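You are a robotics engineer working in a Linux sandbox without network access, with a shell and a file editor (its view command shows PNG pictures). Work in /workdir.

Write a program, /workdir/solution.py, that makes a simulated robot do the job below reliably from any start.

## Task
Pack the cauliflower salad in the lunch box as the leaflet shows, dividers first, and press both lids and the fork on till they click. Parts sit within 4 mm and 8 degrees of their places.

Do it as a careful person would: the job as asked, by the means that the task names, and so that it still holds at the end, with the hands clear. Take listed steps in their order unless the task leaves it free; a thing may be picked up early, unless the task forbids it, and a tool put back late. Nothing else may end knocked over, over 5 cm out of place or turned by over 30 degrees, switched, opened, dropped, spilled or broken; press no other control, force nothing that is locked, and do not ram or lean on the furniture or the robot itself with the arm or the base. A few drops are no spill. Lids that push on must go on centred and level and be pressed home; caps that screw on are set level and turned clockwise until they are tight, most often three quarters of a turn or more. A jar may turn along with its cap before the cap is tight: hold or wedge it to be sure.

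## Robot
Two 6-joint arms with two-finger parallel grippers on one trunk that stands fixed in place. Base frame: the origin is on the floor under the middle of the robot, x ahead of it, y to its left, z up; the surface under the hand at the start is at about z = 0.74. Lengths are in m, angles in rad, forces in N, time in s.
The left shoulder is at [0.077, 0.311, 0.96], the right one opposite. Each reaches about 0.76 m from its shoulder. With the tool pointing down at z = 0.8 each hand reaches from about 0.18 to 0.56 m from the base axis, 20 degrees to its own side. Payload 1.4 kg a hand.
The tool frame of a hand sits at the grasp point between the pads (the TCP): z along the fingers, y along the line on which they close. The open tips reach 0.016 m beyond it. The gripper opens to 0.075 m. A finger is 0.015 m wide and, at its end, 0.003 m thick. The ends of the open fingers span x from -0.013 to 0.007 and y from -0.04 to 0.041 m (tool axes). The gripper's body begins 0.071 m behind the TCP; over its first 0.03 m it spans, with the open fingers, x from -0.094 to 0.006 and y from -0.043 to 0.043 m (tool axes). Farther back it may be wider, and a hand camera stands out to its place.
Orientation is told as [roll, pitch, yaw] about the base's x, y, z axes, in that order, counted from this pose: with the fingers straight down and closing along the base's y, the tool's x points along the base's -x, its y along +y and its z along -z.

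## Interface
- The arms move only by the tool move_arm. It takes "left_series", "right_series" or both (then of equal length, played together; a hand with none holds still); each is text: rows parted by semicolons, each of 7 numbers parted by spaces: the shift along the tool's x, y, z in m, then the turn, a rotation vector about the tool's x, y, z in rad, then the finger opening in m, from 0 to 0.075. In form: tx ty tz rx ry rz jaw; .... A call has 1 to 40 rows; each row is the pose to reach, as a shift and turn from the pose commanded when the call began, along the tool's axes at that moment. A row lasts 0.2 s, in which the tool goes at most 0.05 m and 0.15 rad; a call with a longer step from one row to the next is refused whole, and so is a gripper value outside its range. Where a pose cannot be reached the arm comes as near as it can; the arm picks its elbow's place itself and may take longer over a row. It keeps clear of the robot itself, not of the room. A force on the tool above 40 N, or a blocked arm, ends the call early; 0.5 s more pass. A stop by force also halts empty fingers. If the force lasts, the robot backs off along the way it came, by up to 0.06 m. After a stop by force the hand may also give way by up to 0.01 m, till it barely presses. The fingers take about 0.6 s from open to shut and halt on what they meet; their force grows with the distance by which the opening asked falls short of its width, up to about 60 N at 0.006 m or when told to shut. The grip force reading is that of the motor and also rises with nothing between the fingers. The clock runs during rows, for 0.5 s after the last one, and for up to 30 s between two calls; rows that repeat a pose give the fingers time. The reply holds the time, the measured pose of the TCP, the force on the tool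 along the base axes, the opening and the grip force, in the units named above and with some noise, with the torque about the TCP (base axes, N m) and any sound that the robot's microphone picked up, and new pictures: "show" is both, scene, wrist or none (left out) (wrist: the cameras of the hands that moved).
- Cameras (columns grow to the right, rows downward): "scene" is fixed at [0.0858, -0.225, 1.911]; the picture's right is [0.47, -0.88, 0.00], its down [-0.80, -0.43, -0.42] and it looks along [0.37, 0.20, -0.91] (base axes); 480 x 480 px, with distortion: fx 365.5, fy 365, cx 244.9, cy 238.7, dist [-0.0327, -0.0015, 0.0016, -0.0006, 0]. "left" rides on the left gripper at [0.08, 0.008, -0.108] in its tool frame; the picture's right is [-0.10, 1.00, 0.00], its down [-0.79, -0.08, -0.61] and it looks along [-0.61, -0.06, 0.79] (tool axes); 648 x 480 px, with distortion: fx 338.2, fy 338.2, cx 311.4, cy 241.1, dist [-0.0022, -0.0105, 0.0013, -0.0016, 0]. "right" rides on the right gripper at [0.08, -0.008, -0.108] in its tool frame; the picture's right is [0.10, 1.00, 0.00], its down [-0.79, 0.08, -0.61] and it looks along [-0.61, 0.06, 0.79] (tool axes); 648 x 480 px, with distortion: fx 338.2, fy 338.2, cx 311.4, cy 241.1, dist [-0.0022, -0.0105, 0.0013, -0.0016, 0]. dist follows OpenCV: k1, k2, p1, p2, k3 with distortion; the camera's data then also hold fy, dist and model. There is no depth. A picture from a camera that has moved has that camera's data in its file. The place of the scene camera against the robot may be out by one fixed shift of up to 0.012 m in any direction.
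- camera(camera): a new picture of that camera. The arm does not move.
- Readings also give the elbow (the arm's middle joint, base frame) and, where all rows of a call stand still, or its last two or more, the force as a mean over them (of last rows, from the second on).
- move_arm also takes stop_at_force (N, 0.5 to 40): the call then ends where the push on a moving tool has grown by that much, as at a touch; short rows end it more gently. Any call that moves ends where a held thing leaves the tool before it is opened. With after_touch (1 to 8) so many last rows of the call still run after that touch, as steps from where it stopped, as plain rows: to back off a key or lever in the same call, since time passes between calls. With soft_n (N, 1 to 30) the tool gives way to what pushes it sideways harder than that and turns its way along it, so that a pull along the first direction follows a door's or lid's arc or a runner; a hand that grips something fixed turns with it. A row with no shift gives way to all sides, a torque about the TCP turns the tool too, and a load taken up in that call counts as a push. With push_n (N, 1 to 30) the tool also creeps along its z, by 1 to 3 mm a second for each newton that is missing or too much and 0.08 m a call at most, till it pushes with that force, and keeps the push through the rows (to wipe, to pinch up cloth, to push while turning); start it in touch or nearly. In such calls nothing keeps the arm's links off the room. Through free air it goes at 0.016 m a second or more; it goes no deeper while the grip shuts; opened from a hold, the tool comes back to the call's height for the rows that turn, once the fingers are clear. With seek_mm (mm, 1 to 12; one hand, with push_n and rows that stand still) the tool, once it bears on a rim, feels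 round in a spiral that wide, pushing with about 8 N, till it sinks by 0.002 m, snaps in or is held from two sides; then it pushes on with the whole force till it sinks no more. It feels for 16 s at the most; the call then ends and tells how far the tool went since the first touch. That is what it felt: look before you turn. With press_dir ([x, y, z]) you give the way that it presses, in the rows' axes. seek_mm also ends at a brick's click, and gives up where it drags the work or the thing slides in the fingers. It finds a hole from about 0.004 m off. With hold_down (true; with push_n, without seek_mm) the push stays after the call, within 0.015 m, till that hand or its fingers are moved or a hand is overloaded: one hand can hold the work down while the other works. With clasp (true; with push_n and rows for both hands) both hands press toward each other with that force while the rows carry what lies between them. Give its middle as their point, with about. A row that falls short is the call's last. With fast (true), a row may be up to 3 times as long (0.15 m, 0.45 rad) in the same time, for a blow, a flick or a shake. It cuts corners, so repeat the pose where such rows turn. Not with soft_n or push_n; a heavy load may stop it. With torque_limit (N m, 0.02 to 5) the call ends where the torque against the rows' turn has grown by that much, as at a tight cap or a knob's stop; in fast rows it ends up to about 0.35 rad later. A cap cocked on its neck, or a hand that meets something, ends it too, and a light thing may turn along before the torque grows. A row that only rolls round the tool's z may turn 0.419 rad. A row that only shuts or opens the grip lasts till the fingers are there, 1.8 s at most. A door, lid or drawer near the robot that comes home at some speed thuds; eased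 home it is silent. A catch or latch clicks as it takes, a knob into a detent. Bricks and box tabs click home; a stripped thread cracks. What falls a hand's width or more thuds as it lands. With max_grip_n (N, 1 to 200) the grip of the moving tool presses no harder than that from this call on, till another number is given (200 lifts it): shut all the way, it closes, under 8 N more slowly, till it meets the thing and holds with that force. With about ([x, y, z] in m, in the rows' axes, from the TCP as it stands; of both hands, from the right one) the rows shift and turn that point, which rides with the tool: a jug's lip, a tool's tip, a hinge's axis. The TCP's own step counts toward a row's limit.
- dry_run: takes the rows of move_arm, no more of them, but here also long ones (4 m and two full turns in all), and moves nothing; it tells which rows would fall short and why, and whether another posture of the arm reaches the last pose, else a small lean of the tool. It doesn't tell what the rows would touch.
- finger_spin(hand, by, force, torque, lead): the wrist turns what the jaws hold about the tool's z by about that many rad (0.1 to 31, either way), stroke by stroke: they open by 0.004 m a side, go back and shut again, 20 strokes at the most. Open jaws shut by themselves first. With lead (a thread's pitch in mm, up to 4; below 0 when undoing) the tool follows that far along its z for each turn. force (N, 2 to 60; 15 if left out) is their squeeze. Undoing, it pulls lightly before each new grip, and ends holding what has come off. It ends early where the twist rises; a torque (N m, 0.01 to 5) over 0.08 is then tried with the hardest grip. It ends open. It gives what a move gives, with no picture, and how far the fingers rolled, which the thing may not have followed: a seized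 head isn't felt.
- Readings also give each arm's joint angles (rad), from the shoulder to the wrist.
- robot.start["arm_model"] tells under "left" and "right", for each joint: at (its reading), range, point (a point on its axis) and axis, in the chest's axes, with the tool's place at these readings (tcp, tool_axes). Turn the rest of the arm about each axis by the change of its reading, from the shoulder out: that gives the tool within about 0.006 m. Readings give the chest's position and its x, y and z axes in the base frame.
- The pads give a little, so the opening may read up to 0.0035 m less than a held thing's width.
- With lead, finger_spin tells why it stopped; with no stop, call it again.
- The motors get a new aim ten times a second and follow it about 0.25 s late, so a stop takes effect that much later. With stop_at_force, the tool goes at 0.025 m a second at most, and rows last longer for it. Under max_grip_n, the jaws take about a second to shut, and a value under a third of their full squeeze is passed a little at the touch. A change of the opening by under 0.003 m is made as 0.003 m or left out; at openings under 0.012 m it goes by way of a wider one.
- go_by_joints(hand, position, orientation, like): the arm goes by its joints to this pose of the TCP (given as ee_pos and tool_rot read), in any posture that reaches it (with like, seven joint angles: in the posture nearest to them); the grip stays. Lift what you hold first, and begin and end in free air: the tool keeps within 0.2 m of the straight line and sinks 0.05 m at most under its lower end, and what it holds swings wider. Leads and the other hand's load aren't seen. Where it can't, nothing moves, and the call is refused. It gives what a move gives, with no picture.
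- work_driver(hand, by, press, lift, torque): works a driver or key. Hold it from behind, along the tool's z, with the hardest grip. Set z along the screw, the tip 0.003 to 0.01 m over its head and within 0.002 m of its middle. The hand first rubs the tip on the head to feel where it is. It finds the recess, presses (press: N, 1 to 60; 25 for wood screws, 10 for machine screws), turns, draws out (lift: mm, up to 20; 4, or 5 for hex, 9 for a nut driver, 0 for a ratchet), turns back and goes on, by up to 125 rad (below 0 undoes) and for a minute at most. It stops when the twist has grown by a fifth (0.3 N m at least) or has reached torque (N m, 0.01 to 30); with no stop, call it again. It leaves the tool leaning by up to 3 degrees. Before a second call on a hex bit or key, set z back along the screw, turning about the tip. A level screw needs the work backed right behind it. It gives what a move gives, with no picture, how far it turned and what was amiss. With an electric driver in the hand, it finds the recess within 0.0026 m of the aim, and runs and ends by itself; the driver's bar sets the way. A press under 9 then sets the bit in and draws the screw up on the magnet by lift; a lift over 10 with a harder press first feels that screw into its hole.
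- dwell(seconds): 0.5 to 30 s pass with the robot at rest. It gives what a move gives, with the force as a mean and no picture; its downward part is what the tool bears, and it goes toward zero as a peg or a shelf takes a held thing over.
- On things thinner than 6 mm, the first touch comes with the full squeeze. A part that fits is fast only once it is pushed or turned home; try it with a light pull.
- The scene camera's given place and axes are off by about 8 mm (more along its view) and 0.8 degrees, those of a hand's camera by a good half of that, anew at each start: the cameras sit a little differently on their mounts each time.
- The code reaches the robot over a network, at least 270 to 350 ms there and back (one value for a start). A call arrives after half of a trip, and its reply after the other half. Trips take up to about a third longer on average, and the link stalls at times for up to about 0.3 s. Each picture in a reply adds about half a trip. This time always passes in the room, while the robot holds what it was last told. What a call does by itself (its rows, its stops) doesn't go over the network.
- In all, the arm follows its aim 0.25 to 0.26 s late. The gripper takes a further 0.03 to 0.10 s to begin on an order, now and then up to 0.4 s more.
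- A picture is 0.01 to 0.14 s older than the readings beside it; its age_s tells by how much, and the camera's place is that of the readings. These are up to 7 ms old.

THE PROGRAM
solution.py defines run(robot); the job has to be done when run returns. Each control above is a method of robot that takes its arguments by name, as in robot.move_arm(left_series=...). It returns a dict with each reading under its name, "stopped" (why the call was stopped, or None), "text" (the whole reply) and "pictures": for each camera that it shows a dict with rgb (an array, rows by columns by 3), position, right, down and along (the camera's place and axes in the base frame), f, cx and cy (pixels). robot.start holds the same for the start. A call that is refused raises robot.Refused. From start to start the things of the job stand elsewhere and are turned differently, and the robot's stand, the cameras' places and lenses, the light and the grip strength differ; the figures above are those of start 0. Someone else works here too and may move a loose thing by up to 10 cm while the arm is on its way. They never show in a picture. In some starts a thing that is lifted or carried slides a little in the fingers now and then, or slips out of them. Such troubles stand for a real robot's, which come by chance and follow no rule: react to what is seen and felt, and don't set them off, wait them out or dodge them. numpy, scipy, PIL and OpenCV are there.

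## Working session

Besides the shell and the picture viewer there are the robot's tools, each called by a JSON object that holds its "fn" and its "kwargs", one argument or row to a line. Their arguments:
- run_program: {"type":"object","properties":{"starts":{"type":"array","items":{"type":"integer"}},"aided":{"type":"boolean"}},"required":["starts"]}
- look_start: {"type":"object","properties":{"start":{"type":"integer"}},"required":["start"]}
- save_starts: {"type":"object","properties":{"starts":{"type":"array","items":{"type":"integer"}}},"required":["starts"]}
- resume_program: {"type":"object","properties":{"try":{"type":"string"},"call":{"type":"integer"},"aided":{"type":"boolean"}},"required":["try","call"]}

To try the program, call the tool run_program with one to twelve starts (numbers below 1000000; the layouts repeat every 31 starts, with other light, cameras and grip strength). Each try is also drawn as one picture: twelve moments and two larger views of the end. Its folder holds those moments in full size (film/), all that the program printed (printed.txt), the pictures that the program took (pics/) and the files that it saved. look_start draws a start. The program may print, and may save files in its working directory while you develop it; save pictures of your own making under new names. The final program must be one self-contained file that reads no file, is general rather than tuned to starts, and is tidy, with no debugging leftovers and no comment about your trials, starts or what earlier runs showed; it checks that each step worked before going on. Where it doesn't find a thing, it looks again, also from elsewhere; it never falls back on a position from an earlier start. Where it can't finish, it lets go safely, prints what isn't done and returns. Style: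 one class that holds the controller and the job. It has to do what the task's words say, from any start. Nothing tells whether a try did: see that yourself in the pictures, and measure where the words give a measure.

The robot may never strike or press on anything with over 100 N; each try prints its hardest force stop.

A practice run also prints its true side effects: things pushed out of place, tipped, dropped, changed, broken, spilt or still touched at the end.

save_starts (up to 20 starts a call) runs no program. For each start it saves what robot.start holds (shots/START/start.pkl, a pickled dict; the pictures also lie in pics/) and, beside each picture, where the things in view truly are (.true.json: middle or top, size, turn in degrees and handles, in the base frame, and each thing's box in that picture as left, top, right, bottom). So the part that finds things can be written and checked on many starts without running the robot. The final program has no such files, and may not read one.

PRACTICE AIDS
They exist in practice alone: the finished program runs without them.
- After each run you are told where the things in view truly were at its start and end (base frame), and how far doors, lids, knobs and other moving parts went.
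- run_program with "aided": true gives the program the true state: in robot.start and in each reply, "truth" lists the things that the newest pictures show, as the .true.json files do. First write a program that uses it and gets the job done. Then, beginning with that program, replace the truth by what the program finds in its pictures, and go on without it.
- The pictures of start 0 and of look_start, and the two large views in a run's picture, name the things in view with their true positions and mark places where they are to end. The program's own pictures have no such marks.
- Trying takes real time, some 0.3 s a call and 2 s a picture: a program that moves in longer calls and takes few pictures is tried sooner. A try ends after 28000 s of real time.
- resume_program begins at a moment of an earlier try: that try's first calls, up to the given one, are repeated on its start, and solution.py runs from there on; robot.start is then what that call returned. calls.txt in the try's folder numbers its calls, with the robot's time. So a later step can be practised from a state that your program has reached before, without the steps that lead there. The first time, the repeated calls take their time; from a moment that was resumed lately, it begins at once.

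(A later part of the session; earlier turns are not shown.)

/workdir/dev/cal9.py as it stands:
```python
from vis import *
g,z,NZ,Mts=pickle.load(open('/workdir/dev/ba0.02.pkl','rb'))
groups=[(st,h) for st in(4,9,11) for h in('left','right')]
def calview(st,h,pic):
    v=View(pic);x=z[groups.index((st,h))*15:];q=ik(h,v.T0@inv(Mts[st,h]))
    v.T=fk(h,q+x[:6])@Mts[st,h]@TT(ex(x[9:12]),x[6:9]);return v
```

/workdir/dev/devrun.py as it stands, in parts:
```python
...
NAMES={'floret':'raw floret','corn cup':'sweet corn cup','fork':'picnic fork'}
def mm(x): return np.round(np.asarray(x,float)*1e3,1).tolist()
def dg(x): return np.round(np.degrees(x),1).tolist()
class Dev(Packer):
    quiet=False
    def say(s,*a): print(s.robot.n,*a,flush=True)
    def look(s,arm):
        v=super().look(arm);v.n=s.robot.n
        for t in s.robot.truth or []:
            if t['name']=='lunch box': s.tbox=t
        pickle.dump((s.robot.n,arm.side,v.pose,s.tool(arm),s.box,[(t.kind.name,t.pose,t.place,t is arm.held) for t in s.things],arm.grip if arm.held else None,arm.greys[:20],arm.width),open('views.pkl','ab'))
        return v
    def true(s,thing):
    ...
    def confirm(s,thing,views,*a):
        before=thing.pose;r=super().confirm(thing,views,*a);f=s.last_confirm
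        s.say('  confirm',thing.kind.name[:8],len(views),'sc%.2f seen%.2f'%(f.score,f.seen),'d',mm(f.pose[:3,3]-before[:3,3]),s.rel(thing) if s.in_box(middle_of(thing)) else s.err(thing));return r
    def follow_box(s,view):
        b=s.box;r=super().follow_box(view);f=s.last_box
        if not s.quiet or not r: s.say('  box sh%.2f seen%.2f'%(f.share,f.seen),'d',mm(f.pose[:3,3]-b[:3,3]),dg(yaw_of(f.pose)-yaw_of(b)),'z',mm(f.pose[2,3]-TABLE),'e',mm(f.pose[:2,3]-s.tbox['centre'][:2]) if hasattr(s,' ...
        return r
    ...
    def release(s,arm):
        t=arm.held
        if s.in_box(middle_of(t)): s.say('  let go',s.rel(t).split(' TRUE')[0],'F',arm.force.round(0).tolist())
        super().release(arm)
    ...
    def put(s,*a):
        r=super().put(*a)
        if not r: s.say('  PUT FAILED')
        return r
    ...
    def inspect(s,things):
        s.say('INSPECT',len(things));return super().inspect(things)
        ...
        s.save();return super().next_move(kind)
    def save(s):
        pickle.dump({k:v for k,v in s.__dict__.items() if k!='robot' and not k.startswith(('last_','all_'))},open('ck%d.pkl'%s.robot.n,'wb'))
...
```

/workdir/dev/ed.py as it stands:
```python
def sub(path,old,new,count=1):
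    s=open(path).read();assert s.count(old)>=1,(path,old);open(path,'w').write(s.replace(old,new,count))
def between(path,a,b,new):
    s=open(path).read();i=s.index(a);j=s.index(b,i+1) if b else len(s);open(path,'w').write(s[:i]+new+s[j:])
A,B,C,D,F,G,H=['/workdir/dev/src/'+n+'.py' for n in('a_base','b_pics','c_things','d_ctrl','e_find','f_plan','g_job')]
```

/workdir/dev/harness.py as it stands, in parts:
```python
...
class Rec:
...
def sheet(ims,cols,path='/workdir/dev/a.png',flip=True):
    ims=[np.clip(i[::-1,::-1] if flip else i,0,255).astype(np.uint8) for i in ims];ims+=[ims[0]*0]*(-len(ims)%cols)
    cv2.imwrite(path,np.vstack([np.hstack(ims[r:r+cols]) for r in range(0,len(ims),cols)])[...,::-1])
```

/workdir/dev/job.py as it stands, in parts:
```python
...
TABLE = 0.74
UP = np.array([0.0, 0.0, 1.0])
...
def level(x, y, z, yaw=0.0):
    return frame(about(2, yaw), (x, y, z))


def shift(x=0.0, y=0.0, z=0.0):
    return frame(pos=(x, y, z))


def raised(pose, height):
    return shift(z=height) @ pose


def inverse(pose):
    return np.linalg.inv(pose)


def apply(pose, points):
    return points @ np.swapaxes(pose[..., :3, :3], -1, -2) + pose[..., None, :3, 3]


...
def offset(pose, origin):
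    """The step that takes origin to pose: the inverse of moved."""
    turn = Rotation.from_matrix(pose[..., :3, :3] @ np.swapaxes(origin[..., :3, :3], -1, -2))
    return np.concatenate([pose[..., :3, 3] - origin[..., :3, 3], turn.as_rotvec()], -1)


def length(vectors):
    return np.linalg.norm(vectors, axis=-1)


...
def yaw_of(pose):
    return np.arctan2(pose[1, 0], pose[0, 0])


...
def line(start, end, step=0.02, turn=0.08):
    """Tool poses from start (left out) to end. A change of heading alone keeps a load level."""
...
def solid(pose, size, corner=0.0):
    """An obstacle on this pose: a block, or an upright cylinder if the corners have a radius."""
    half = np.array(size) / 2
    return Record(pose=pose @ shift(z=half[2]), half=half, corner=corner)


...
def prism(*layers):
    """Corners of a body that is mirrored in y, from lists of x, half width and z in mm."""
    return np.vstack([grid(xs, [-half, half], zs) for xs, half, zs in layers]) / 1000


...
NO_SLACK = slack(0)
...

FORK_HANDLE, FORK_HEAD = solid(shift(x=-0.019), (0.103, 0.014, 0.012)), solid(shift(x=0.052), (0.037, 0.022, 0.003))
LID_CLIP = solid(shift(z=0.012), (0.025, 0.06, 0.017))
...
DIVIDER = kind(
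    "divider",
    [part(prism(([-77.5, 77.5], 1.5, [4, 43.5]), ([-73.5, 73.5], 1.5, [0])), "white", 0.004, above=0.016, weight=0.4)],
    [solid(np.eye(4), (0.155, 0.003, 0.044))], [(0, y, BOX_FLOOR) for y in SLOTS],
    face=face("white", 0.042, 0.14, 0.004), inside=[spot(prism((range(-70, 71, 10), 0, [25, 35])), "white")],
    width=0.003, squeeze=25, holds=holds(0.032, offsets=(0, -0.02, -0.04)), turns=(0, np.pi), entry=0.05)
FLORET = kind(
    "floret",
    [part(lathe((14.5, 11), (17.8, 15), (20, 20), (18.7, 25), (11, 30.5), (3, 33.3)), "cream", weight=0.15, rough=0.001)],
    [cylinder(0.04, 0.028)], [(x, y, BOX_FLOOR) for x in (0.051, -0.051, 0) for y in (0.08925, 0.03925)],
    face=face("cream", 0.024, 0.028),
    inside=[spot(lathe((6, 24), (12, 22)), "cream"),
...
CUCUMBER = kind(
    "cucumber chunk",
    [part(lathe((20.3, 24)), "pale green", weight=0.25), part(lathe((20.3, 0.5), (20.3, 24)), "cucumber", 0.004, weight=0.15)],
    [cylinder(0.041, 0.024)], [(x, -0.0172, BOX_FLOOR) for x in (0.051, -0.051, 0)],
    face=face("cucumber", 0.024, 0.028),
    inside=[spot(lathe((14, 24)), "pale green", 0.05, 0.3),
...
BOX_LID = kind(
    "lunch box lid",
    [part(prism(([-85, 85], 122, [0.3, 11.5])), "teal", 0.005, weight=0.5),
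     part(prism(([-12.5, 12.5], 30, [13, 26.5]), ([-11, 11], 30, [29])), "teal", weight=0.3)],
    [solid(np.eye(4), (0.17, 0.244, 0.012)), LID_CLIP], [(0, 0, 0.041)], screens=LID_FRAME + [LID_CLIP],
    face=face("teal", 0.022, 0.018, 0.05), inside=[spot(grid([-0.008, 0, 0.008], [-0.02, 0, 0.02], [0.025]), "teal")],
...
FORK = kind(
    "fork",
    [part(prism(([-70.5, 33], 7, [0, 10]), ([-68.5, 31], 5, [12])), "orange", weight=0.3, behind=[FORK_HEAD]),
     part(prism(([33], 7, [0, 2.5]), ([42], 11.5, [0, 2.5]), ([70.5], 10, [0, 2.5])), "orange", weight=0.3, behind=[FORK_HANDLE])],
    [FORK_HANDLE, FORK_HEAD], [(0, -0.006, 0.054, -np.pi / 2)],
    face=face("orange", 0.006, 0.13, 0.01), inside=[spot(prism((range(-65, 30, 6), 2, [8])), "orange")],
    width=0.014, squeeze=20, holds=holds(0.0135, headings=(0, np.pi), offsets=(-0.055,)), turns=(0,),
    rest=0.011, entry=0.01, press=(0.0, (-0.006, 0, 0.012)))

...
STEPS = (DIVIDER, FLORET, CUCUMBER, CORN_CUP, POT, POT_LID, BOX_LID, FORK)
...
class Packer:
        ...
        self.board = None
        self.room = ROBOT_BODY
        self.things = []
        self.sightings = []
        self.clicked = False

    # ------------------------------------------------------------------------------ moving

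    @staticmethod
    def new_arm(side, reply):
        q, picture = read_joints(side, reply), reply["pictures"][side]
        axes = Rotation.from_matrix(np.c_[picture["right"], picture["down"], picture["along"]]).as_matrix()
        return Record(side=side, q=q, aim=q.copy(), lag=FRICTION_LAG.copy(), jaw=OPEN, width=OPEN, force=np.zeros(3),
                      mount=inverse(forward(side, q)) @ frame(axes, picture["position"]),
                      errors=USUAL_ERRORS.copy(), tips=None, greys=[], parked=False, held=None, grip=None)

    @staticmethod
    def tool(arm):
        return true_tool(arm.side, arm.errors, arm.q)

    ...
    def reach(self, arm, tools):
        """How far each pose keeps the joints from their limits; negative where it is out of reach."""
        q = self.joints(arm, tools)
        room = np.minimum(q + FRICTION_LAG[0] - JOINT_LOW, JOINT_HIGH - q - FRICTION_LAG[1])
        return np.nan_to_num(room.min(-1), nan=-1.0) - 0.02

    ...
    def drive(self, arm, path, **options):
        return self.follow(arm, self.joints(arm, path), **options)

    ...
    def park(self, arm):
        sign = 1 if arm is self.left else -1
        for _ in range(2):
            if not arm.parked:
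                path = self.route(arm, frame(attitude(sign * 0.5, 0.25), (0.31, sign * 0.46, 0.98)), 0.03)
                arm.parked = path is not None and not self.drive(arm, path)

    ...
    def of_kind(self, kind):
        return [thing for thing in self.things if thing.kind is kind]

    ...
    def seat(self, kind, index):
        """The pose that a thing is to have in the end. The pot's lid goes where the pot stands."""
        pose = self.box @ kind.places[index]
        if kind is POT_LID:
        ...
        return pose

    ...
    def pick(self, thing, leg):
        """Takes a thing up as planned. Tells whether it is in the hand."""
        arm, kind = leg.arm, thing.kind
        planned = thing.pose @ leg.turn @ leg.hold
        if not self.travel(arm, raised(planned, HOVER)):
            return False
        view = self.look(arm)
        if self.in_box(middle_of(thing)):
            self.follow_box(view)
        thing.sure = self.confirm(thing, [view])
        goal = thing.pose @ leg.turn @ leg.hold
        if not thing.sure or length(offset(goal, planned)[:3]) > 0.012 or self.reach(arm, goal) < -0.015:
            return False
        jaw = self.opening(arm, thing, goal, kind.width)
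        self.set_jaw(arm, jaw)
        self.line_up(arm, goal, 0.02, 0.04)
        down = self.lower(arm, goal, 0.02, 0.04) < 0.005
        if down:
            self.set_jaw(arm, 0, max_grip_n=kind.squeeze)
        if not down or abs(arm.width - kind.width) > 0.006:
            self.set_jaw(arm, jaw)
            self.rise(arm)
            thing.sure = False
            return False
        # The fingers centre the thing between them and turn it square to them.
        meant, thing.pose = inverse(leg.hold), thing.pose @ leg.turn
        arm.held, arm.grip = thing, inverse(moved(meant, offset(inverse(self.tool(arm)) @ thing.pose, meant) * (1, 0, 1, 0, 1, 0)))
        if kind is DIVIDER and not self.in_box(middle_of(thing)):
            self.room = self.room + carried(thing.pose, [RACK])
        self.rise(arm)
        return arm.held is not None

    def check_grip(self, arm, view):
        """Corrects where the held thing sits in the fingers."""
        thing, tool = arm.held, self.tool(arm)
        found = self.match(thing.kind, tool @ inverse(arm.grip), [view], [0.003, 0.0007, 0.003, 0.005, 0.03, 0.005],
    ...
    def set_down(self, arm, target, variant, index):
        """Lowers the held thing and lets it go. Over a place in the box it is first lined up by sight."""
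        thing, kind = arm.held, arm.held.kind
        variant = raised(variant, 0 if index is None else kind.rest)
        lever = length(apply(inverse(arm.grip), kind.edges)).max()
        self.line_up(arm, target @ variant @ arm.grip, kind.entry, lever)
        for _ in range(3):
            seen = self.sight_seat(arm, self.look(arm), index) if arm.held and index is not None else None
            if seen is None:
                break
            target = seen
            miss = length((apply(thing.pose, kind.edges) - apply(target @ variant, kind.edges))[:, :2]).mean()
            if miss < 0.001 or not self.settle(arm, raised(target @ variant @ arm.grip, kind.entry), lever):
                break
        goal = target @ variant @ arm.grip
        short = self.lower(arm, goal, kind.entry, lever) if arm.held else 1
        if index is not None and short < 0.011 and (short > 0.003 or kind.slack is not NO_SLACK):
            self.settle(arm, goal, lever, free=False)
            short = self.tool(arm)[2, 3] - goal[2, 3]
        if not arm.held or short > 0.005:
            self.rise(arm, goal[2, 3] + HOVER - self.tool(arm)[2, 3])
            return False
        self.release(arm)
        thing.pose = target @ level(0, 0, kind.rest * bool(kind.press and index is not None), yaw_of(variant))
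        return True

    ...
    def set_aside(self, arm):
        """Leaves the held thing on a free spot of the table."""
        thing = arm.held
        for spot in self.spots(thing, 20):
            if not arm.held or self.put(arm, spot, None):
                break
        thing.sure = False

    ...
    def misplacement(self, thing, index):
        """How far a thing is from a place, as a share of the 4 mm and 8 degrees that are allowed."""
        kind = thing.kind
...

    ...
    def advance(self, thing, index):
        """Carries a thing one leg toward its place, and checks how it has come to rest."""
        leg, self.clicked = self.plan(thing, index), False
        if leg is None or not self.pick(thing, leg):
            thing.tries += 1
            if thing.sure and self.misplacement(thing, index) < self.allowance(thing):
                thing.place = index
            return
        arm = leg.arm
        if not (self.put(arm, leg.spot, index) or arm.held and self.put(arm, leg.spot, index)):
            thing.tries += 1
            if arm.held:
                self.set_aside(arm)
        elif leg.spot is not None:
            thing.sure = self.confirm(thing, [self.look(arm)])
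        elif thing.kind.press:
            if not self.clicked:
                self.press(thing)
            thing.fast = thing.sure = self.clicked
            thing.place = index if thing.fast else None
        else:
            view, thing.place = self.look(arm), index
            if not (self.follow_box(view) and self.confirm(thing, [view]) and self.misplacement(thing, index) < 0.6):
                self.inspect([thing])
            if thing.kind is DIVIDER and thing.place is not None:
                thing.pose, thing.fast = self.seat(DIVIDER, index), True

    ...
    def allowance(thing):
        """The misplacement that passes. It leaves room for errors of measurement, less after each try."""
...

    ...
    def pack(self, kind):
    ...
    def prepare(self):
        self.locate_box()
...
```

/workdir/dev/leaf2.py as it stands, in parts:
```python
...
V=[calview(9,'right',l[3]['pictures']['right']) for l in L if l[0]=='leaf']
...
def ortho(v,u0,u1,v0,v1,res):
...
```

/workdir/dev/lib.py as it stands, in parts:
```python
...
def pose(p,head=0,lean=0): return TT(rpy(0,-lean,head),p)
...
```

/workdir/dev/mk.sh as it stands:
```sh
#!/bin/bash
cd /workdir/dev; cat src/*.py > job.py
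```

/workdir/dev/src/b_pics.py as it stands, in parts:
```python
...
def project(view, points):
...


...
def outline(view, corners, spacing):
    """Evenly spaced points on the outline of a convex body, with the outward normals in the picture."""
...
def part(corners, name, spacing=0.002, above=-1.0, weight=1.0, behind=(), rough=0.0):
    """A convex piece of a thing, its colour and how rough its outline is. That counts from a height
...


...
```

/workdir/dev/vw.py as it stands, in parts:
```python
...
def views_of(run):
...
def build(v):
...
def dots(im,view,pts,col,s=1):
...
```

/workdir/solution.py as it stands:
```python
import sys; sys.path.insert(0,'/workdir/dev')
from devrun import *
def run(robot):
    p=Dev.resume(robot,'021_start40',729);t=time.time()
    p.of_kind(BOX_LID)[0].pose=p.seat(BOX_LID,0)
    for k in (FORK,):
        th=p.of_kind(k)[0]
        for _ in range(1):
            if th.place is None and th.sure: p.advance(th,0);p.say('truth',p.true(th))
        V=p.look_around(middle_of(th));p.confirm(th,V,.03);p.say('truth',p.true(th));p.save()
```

View /workdir/dev/a.png

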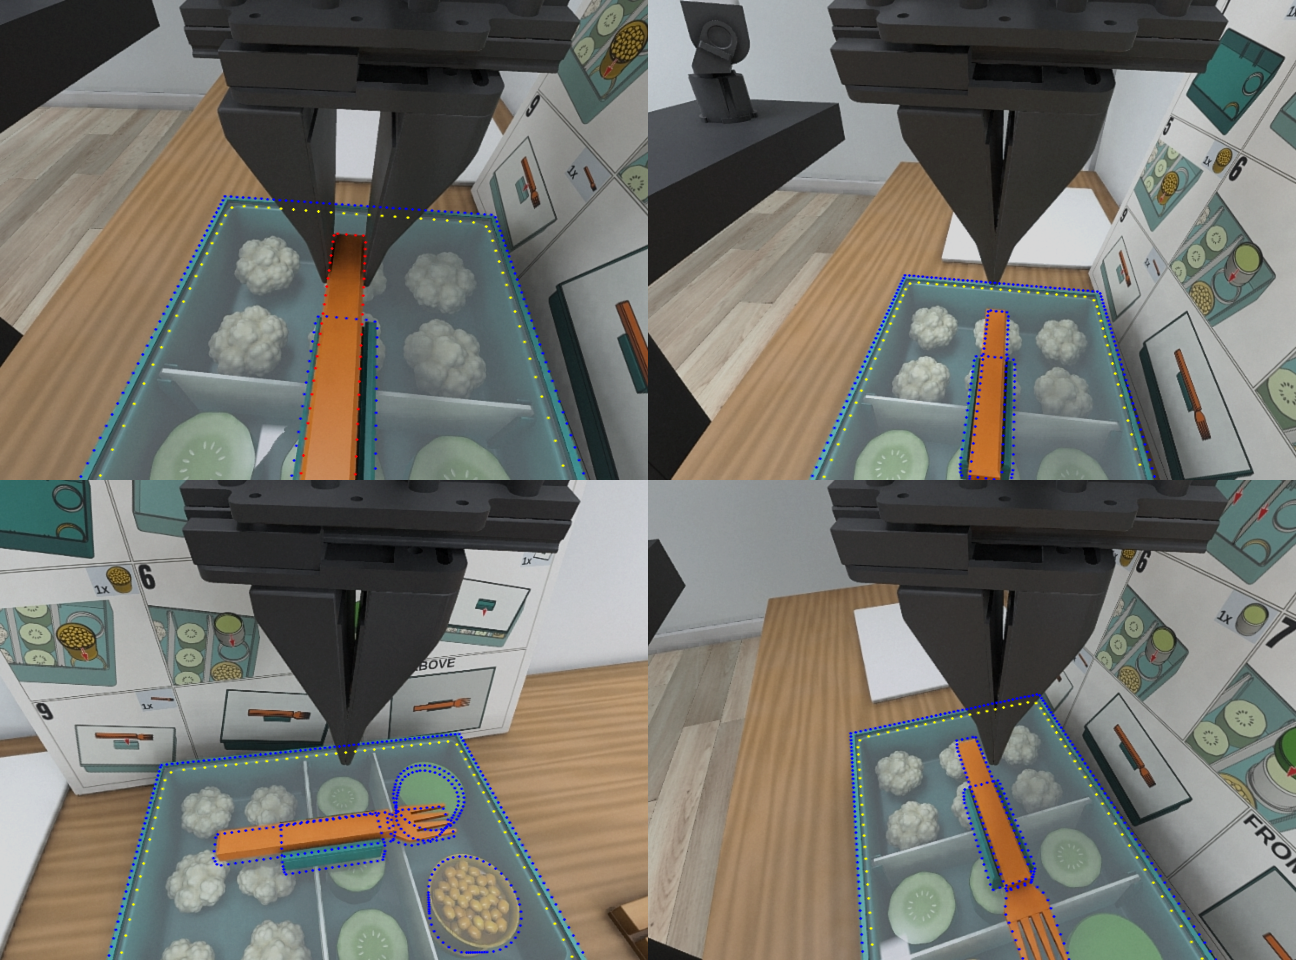

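```bash
cd /workdir && cat dev/leaf3.py | head -50; cat dev/leaf2.py | head -40
```

```text
from leaf2 import *
from scipy.ndimage import map_coordinates
ref=ortho(V[2],.18,.28,.175,.255,.000125)
g0=cv2.cvtColor(ref,cv2.COLOR_RGB2GRAY).astype(np.float32)
def line(p,q,w=9):
    p=np.array(p,float);q=np.array(q,float);d=(q-p)/np.linalg.norm(q-p);n=np.array([-d[1],d[0]]);P=[]
    gs=cv2.GaussianBlur(g0,(0,0),2)
    for t in np.linspace(.08,.92,60):
        s=np.arange(-w,w,.1);c=p+(q-p)*t;pr=map_coordinates(gs,(c+s[:,None]*n).T[::-1],order=3);P.append(c+s[np.argmin(pr)]*n)
    vx,vy,x,y=cv2.fitLine(np.float32(P),cv2.DIST_L1,0,.01,.01).ravel();return np.cross([x,y,1],[x+vx,y+vy,1])
C=[(164,44),(713,152),(620,449),(68,339)];Ls=[line(C[i],C[(i+1)%4]) for i in range(4)]
cs=np.array([(lambda p:p[:2]/p[2])(np.cross(Ls[i-1],Ls[i])) for i in range(4)]);print(cs)
H=cv2.getPerspectiveTransform(np.float32(cs),np.float32([[-116.5,79.5],[116.5,79.5],[116.5,-79.5],[-116.5,-79.5]]))
to=lambda p,z:cv2.perspectiveTransform(np.float32([[[p[0],p[1]-(50-z)*1.486]]]),H)[0,0]
im=cv2.GaussianBlur(ref.astype(np.float32),(0,0),1.5);m=((im[...,0]-im[...,1])>-12).astype(np.uint8)
for c in((210,147),(327,170),(182,242),(298,266)):
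    a=np.linspace(0,2*np.pi,90,endpoint=False);r=np.arange(25,56,.25);P=[]
    for t in a:
        pr=map_coordinates(im[...,0]-im[...,1],[c[1]+r*np.sin(t),c[0]+r*np.cos(t)],order=1);k=np.argmax(pr<-15) if (pr<-15).any() else -1
        if k>=0:P.append([c[0]+r[k]*np.cos(t),c[1]+r[k]*np.sin(t)])
    P=np.array(P);x=np.linalg.lstsq(np.c_[2*P,np.ones(len(P))],(P**2).sum(1))[0];print('floret',x[:2],to(x[:2],24),len(P))
tp=g0[242-35:242+35,182-35:182+35]
for c in((210,147),(327,170),(298,266),(151,337),(267,361)):
    h=70 if c[1]<300 else 22;M=cv2.matchTemplate(g0[c[1]-45:c[1]-25+h,c[0]-45:c[0]+45],tp[:h],cv2.TM_CCOEFF_NORMED);M=cv2.resize(M,None,fx=8,fy=8,interpolation=cv2.INTER_CUBIC);_,s,_,l=cv2.minMaxLoc(M);p=np.array(c)+(np.array(l)+.5)/8-.5-10;print('shift',s,to(p,24)-to((182,242),24))
m=((im[...,1]>190)&(im[...,1]-im[...,2]>50)).astype(np.uint8);m=cv2.morphologyEx(m,cv2.MORPH_CLOSE,np.ones((3,3)))
for c in cv2.findContours(m,cv2.RETR_EXTERNAL,cv2.CHAIN_APPROX_NONE)[0]:
    if cv2.contourArea(c)>2000: x,y,w,h=cv2.boundingRect(c);print('cuc',x+w/2-.5,y,w,to((x+w/2-.5,y+w*.79/2),61))
s=set()
for l in L:
    for t in l[3].get('truth',[]): s.add(str((t['name'],t['size'])))
for l in pickle.load(open('runs/004_start4/log.pkl','rb')):
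    for t in l[3].get('truth',[]):
        if t['name'] not in ('raw floret','cucumber chunk'): s.add(str(t))
print(*s,sep='\n')
for h in('left','right'):
    F=[l for l in L if l[1]==h and l[0] in('f0','fr','dw')];print(h)
    qm=np.array([ik(h,TT(rpy(*l[3][h+'_tool_rot']),l[3][h+'_ee_pos'])) for l in F]);qc=np.array([ik(h,l[2]) for l in F])
    for k in range(1,22 if h=='left' else 0): print(F[k][0],((qc[k]-qc[k-1])*1000).round().astype(int),((qm[k]-qm[k-1])*1000).round().astype(int),((qc[k]-qm[k])*1000).round().astype(int))
    print(((qc-qm)*1000).min(0),((qc-qm)*1000).max(0))
sheet([l[3]['pictures'][l[1]]['rgb'] for l in L if l[0]=='jaw'][:9:1][0:1]+[L[k][3]['pictures'][L[k][1]]['rgb'] for k in(2,3,5,7,8)],3)
from cal9 import *
L=pickle.load(open('runs/005_start9/log.pkl','rb'))
V=[calview(9,'right',l[3]['pictures']['right']) for l in L if l[0]=='leaf']
o,eu,ev=pickle.load(open('dev/leafplane.pkl','rb'))
def ortho(v,u0,u1,v0,v1,res):
    U,W=np.meshgrid(u0+np.arange(round((u1-u0)/res))*res,v1-np.arange(round((v1-v0)/res))*res);uv=v.proj(o+U[...,None]*eu+W[...,None]*ev).astype(np.float32)
    return np.clip(cv2.remap(v.im,uv[...,0],uv[...,1],cv2.INTER_CUBIC)*1.7,0,255).astype(np.uint8)
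if __name__=='__main__':
  sheet([ortho(V[2],.18,.28,.175,.255,.000125),ortho(V[4],-.125,-.025,.092,.172,.000125),ortho(V[4],-.025,.075,.092,.172,.000125),ortho(V[7],.145,.275,-.01,.094,.0001625)],2,flip=False)
```

```bash
cd /workdir && cat > dev/leaf4.py <<'EOF'
from leaf2 import *
sheet([ortho(V[i],.145,.275,-.01,.094,.0001625) for i in (6,7)]+[ortho(V[i],.03,.16,-.01,.094,.0001625) for i in (6,7)],2,flip=False)
print(len(V))
EOF
OMP_NUM_THREADS=1 python dev/leaf4.py
```

```text
8
```

View /workdir/dev/a.png

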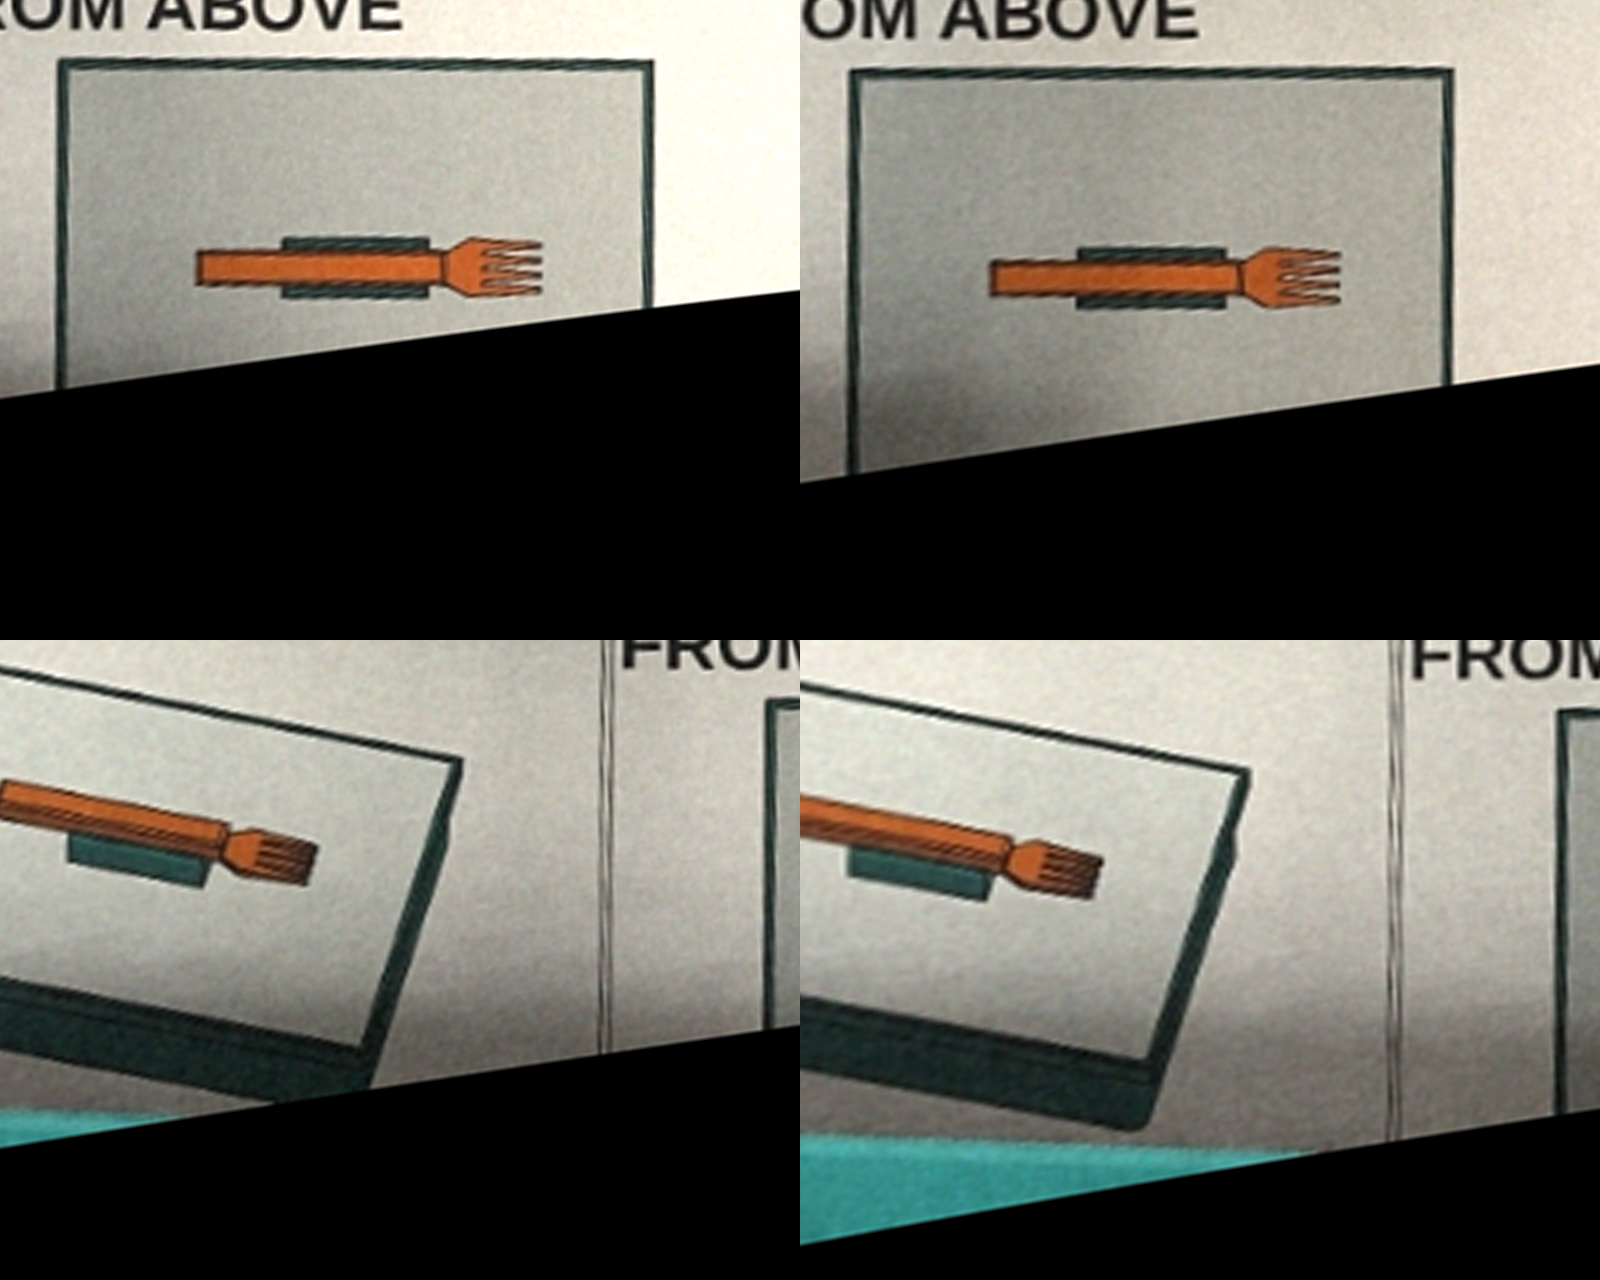

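```bash
cd /workdir && cat > dev/s52.py <<'EOF'
from vw import *
V=[v for v in views_of('023_start40') if v.n in(782,784,786)]
views=[]
for v in V:
    w=build(v);f=fit([w],level(*v.box[:2,3],TABLE,yaw_of(v.box)),SHUT_BOX,[.003,.003,.001,.003,.003,.01],(14,8,4,3));w.pose=inverse(f.pose)@w.pose;views.append(w)
def model(z0,z1,zt,tip=70.5):
    return [part(prism(([-70.5,29.5],7,[0,10]),([-70.5,29.5],5,[12])),"orange",weight=.3,behind=[solid(shift(x=.051,z=z0/1e3),(.04,.022,.004))]),
     part(prism(([29.5],7,[z0,z1]),([41],11.5,[z0,z1]),([tip],11,[zt,zt+2])),"orange",weight=.3,behind=[solid(shift(x=-.0205),(.1,.014,.012))])]
G=level(0,-.006,.065,-np.pi/2)
for z0,z1,zt in ((0,2.5,0),(0,4,2),(2,6,4),(4,8,5),(0,4,5),(0,4,9),(4,8,9),(8,12,9)):
    f=fit(views,G,model(z0,z1,zt),[.003,.003,.002,.01,.01,.02],(10,6,4,3));print(z0,z1,zt,'sh%.2f'%f.share,mm(offset(f.pose,G)[:3]),dg(offset(f.pose,G)[3:]))
ims=[]
P=model(0,4,2);f=fit(views,G,P[:1],[.003,.003,.002,.01,.01,.02],(10,6,4,3));print(mm(offset(f.pose,G)[:3]))
for w in views:
    im=cv2.resize(np.clip(w.image,0,255).astype(np.uint8),None,fx=3,fy=3,interpolation=cv2.INTER_CUBIC)
    for p in P: dots(im,w,outline(w,apply(f.pose,p.corners),.003)[0],(0,0,255),3)
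    c=(project(w,apply(f.pose,np.array([[.03,0,0]])))[0]*3).astype(int);c=np.clip(c,(350,300),(1944-350,1440-300));ims.append(im[c[1]-300:c[1]+300,c[0]-350:c[0]+350])
sheet(ims,2)
EOF
OMP_NUM_THREADS=1 python dev/s52.py
```

```text
0 2.5 0 sh0.86 [0.8, 0.3, -0.4] [-0.0, -0.3, 0.1]
0 4 2 sh0.81 [0.9, 0.6, -0.9] [0.2, -0.2, 0.1]
2 6 4 sh0.76 [0.8, 0.8, -1.1] [0.3, -0.2, -0.1]
4 8 5 sh0.70 [0.8, 0.9, -1.2] [0.3, -0.3, -0.2]
0 4 5 sh0.77 [0.9, 0.8, -1.1] [0.3, -0.2, -0.0]
0 4 9 sh0.73 [0.7, 0.1, -0.6] [0.2, -0.3, -0.1]
4 8 9 sh0.66 [0.7, 0.7, -0.8] [0.1, -0.4, -0.2]
8 12 9 sh0.64 [0.7, 0.8, -0.6] [-0.0, -0.5, -0.2]
[1.0, 0.7, -0.9]
```

View /workdir/dev/a.png

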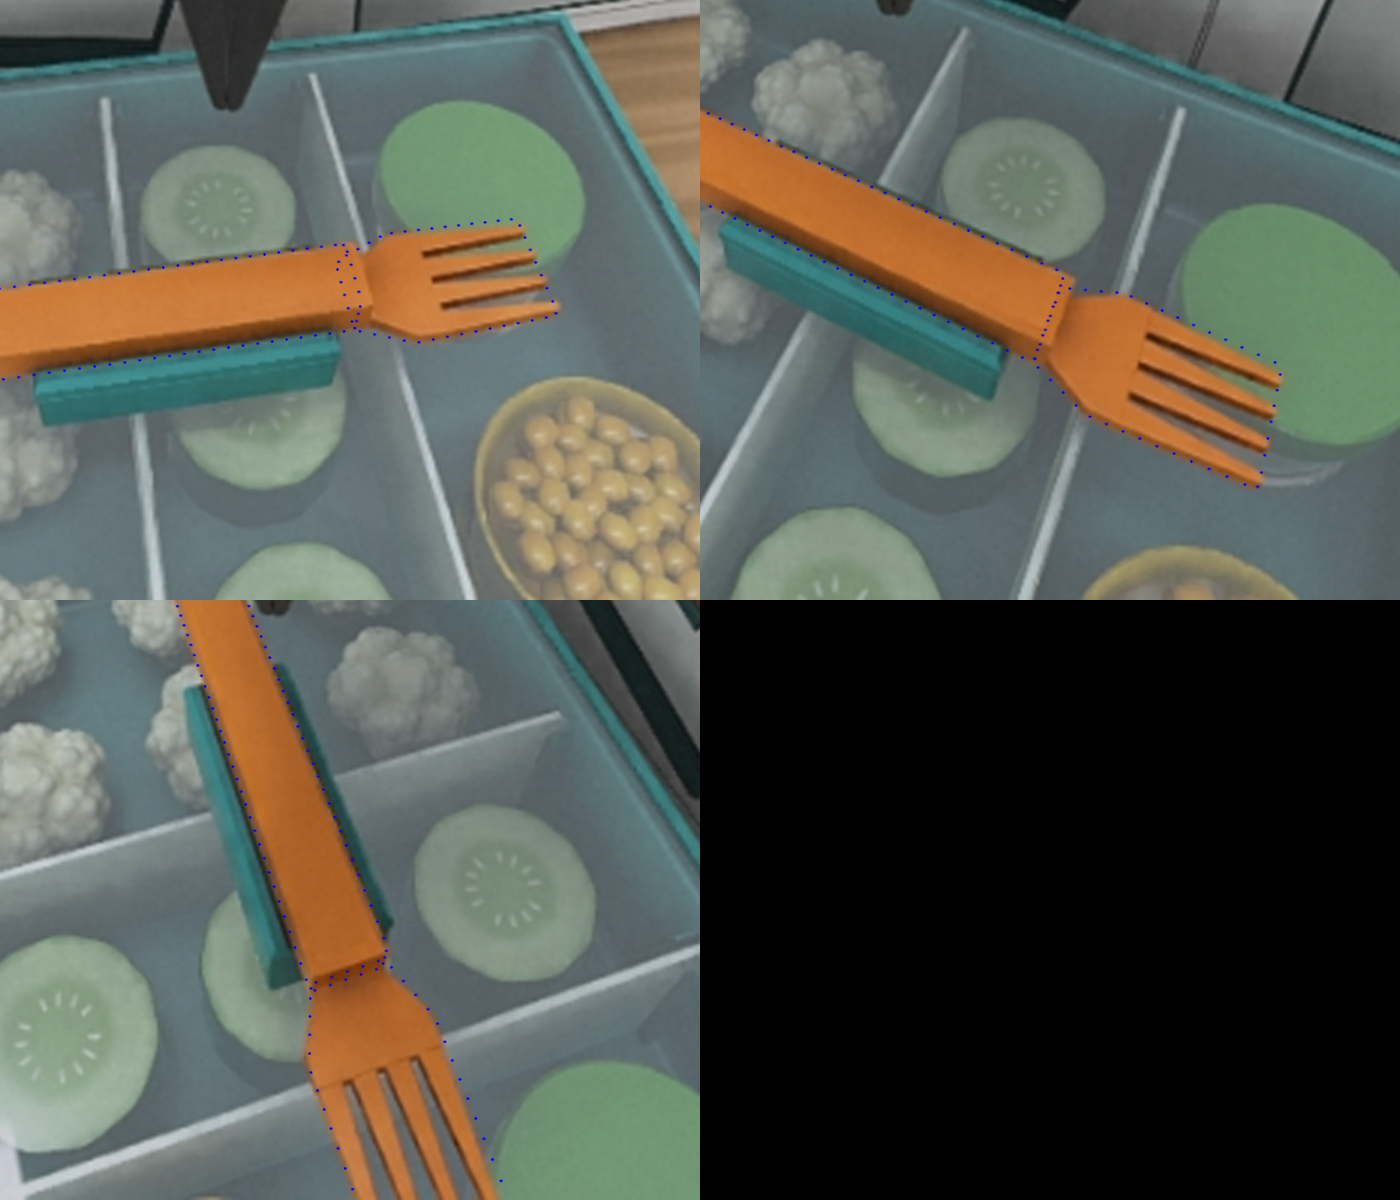

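```bash
cd /workdir/dev && cat > e_.py <<'EOF'
from ed import *
sub(C,"FORK_HANDLE, FORK_HEAD = solid(shift(x=-0.019), (0.103, 0.014, 0.012)), solid(shift(x=0.052), (0.037, 0.022, 0.003))",
"FORK_HANDLE, FORK_HEAD = solid(shift(x=-0.0205), (0.1, 0.014, 0.012)), solid(shift(x=0.051), (0.04, 0.022, 0.003))")
sub(C,"prism(([-70.5, 33], 7, [0, 10]), ([-68.5, 31], 5, [12]))","prism(([-70.5, 29.5], 7, [0, 11.7]))")
sub(C,"prism(([33], 7, [0, 2.5]), ([42], 11.5, [0, 2.5]), ([70.5], 10, [0, 2.5]))","prism(([29.5], 7, [0, 2.5]), ([41], 11.5, [0, 2.5]), ([70.5], 10.5, [0, 2]))")
sub(C,"(0, -0.006, 0.054, -np.pi / 2)","(0, -0.0057, 0.065, -np.pi / 2)")
sub(C,"rest=0.011, entry=0.01, press=","rest=0.001, entry=0.01, press=")
sub(G,'''        if index is not None and short < 0.011 and (short > 0.003 or kind.slack is not NO_SLACK):''','''        if index is not None and not self.clicked and short < 0.011 and (short > 0.003 or kind.slack is not NO_SLACK):''')
sub(G,"        if not arm.held or short > 0.005:","        if not arm.held or short > 0.005 and not self.clicked:")
sub(G,"target @ level(0, 0, kind.rest * bool(kind.press and index is not None), yaw_of(variant))","target @ level(0, 0, 0, yaw_of(variant))")
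sub(G,'''        thing.sure = False

    def press''','''        thing.sure = False

    def let_go(self, arm):
        """Frees the hand: on a free spot if there is one, else on whatever is below it."""
        self.set_aside(arm)
        if arm.held:
            start = self.tool(arm)
            path = line(start, raised(start, TABLE - arm.held.pose[2, 3]), step=0.005)
            self.drive(arm, path[np.logical_and.accumulate(self.reach(arm, path) > -0.02)], stop_at_force=12)
        if arm.held:
            self.release(arm)

    def press''')
sub(G,"            if not arm.held or self.put(arm, spot, None):","            if not arm.held or self.put(arm, spot, None):")
between(H,"        arm = leg.arm\n","    @staticmethod\n    def allowance",'''        arm, kind = leg.arm, thing.kind
        if not (self.put(arm, leg.spot, index) or arm.held and self.put(arm, leg.spot, index)):
            thing.tries += 1
            if arm.held:
                self.let_go(arm)
        elif leg.spot is not None:
            thing.sure = self.confirm(thing, [self.look(arm)])
        elif kind.press:
            thing.place = index
            if not self.clicked and (kind is not FORK or self.inspect([thing])):
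                self.press(thing)
            thing.fast = self.clicked
            if not thing.fast:
                thing.place, thing.sure = None, False
        else:
            view, thing.place = self.look(arm), index
            if not (self.follow_box(view) and self.confirm(thing, [view]) and self.misplacement(thing, index) < 0.6):
                self.inspect([thing])
            thing.fast = kind is DIVIDER and thing.place is not None
        if thing.fast:
            thing.pose = self.seat(kind, index)

''')
sub(H,"            if thing.sure and self.misplacement(thing, index) < self.allowance(thing):","            if thing.sure and not thing.kind.press and self.misplacement(thing, index) < self.allowance(thing):")
open(H,'a').write('''
    def review(self):
        """Measures the loose food once more before the lid shuts it in, and repacks what has shifted."""
        for kind in (FLORET, CUCUMBER):
            for thing in self.of_kind(kind):
                thing.tries = max(thing.tries, 3)
            self.pack(kind)

    def work(self):
        try:
            self.prepare()
            for kind in STEPS:
                if kind is BOX_LID:
                    self.review()
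                self.pack(kind)
        except (RuntimeError, self.robot.Refused) as trouble:
            print("Stopped:", trouble)
        for arm in self.arms:
            if arm.held:
                self.let_go(arm)
            self.park(arm)
        undone = [kind.name for kind in STEPS if sum(thing.place is not None for thing in self.of_kind(kind)) < len(kind.places)]
        print("Not done: " + ", ".join(undone) if undone else "The lunch box is packed and shut, with the fork on it.")
''')
EOF
python e_.py && ./mk.sh && cat >> devrun.py <<'EOF'
def verdict(p):
    """true offsets of the parts from their places, from the latest truth of each"""
    T=p.seen_truth;tb=T[('lunch box',0)];yaw=np.radians(tb['yaw']+90);yaw+=np.pi*round((yaw_of(p.box)-yaw)/np.pi)
    if abs(yaw-yaw_of(p.box))<.012: yaw=yaw_of(p.box)
    Bx=level(*tb['centre'][:2],TABLE,yaw);o=[]
    for k in STEPS:
        ts=[t for t in p.last_full if t['name']==NAMES.get(k.name,k.name)]
        for P in k.places:
            if ts:
                d=min([apply(inverse(Bx),np.array([t['centre']]))[0]-P[:3,3]-UP*k.height/2 for t in ts],key=length);o.append('%s %.1f'%(k.name[:3],1e3*length(d[:2])))
    print('VERDICT',', '.join(o))
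def whole(robot,p=None):
    p=p or Dev(Rec(robot));t=time.time();c=time.process_time()
    p.work();p.say('END',int(time.time()-t),int(time.process_time()-c))
EOF
python - <<'EOF'
import re
s=open('devrun.py').read()
i=s.index('def verdict');j=s.index('def whole')
s=s[:i]+s[j:]
s=s.replace("    def save(s):","    def pack(s,kind):\n        s.save();super().pack(kind);s.say('DONE',kind.name)\n    def save(s):").replace("    quiet=False","    quiet=True")
open('devrun.py','w').write(s)
EOF
cd .. && cat > dev/sol_job.py <<'EOF'
import sys; sys.path.insert(0,'/workdir/dev')
from devrun import *
def run(robot): whole(robot)
EOF
cp dev/sol_job.py solution.py; python -c "import solution"
```

```text
(no output)
```

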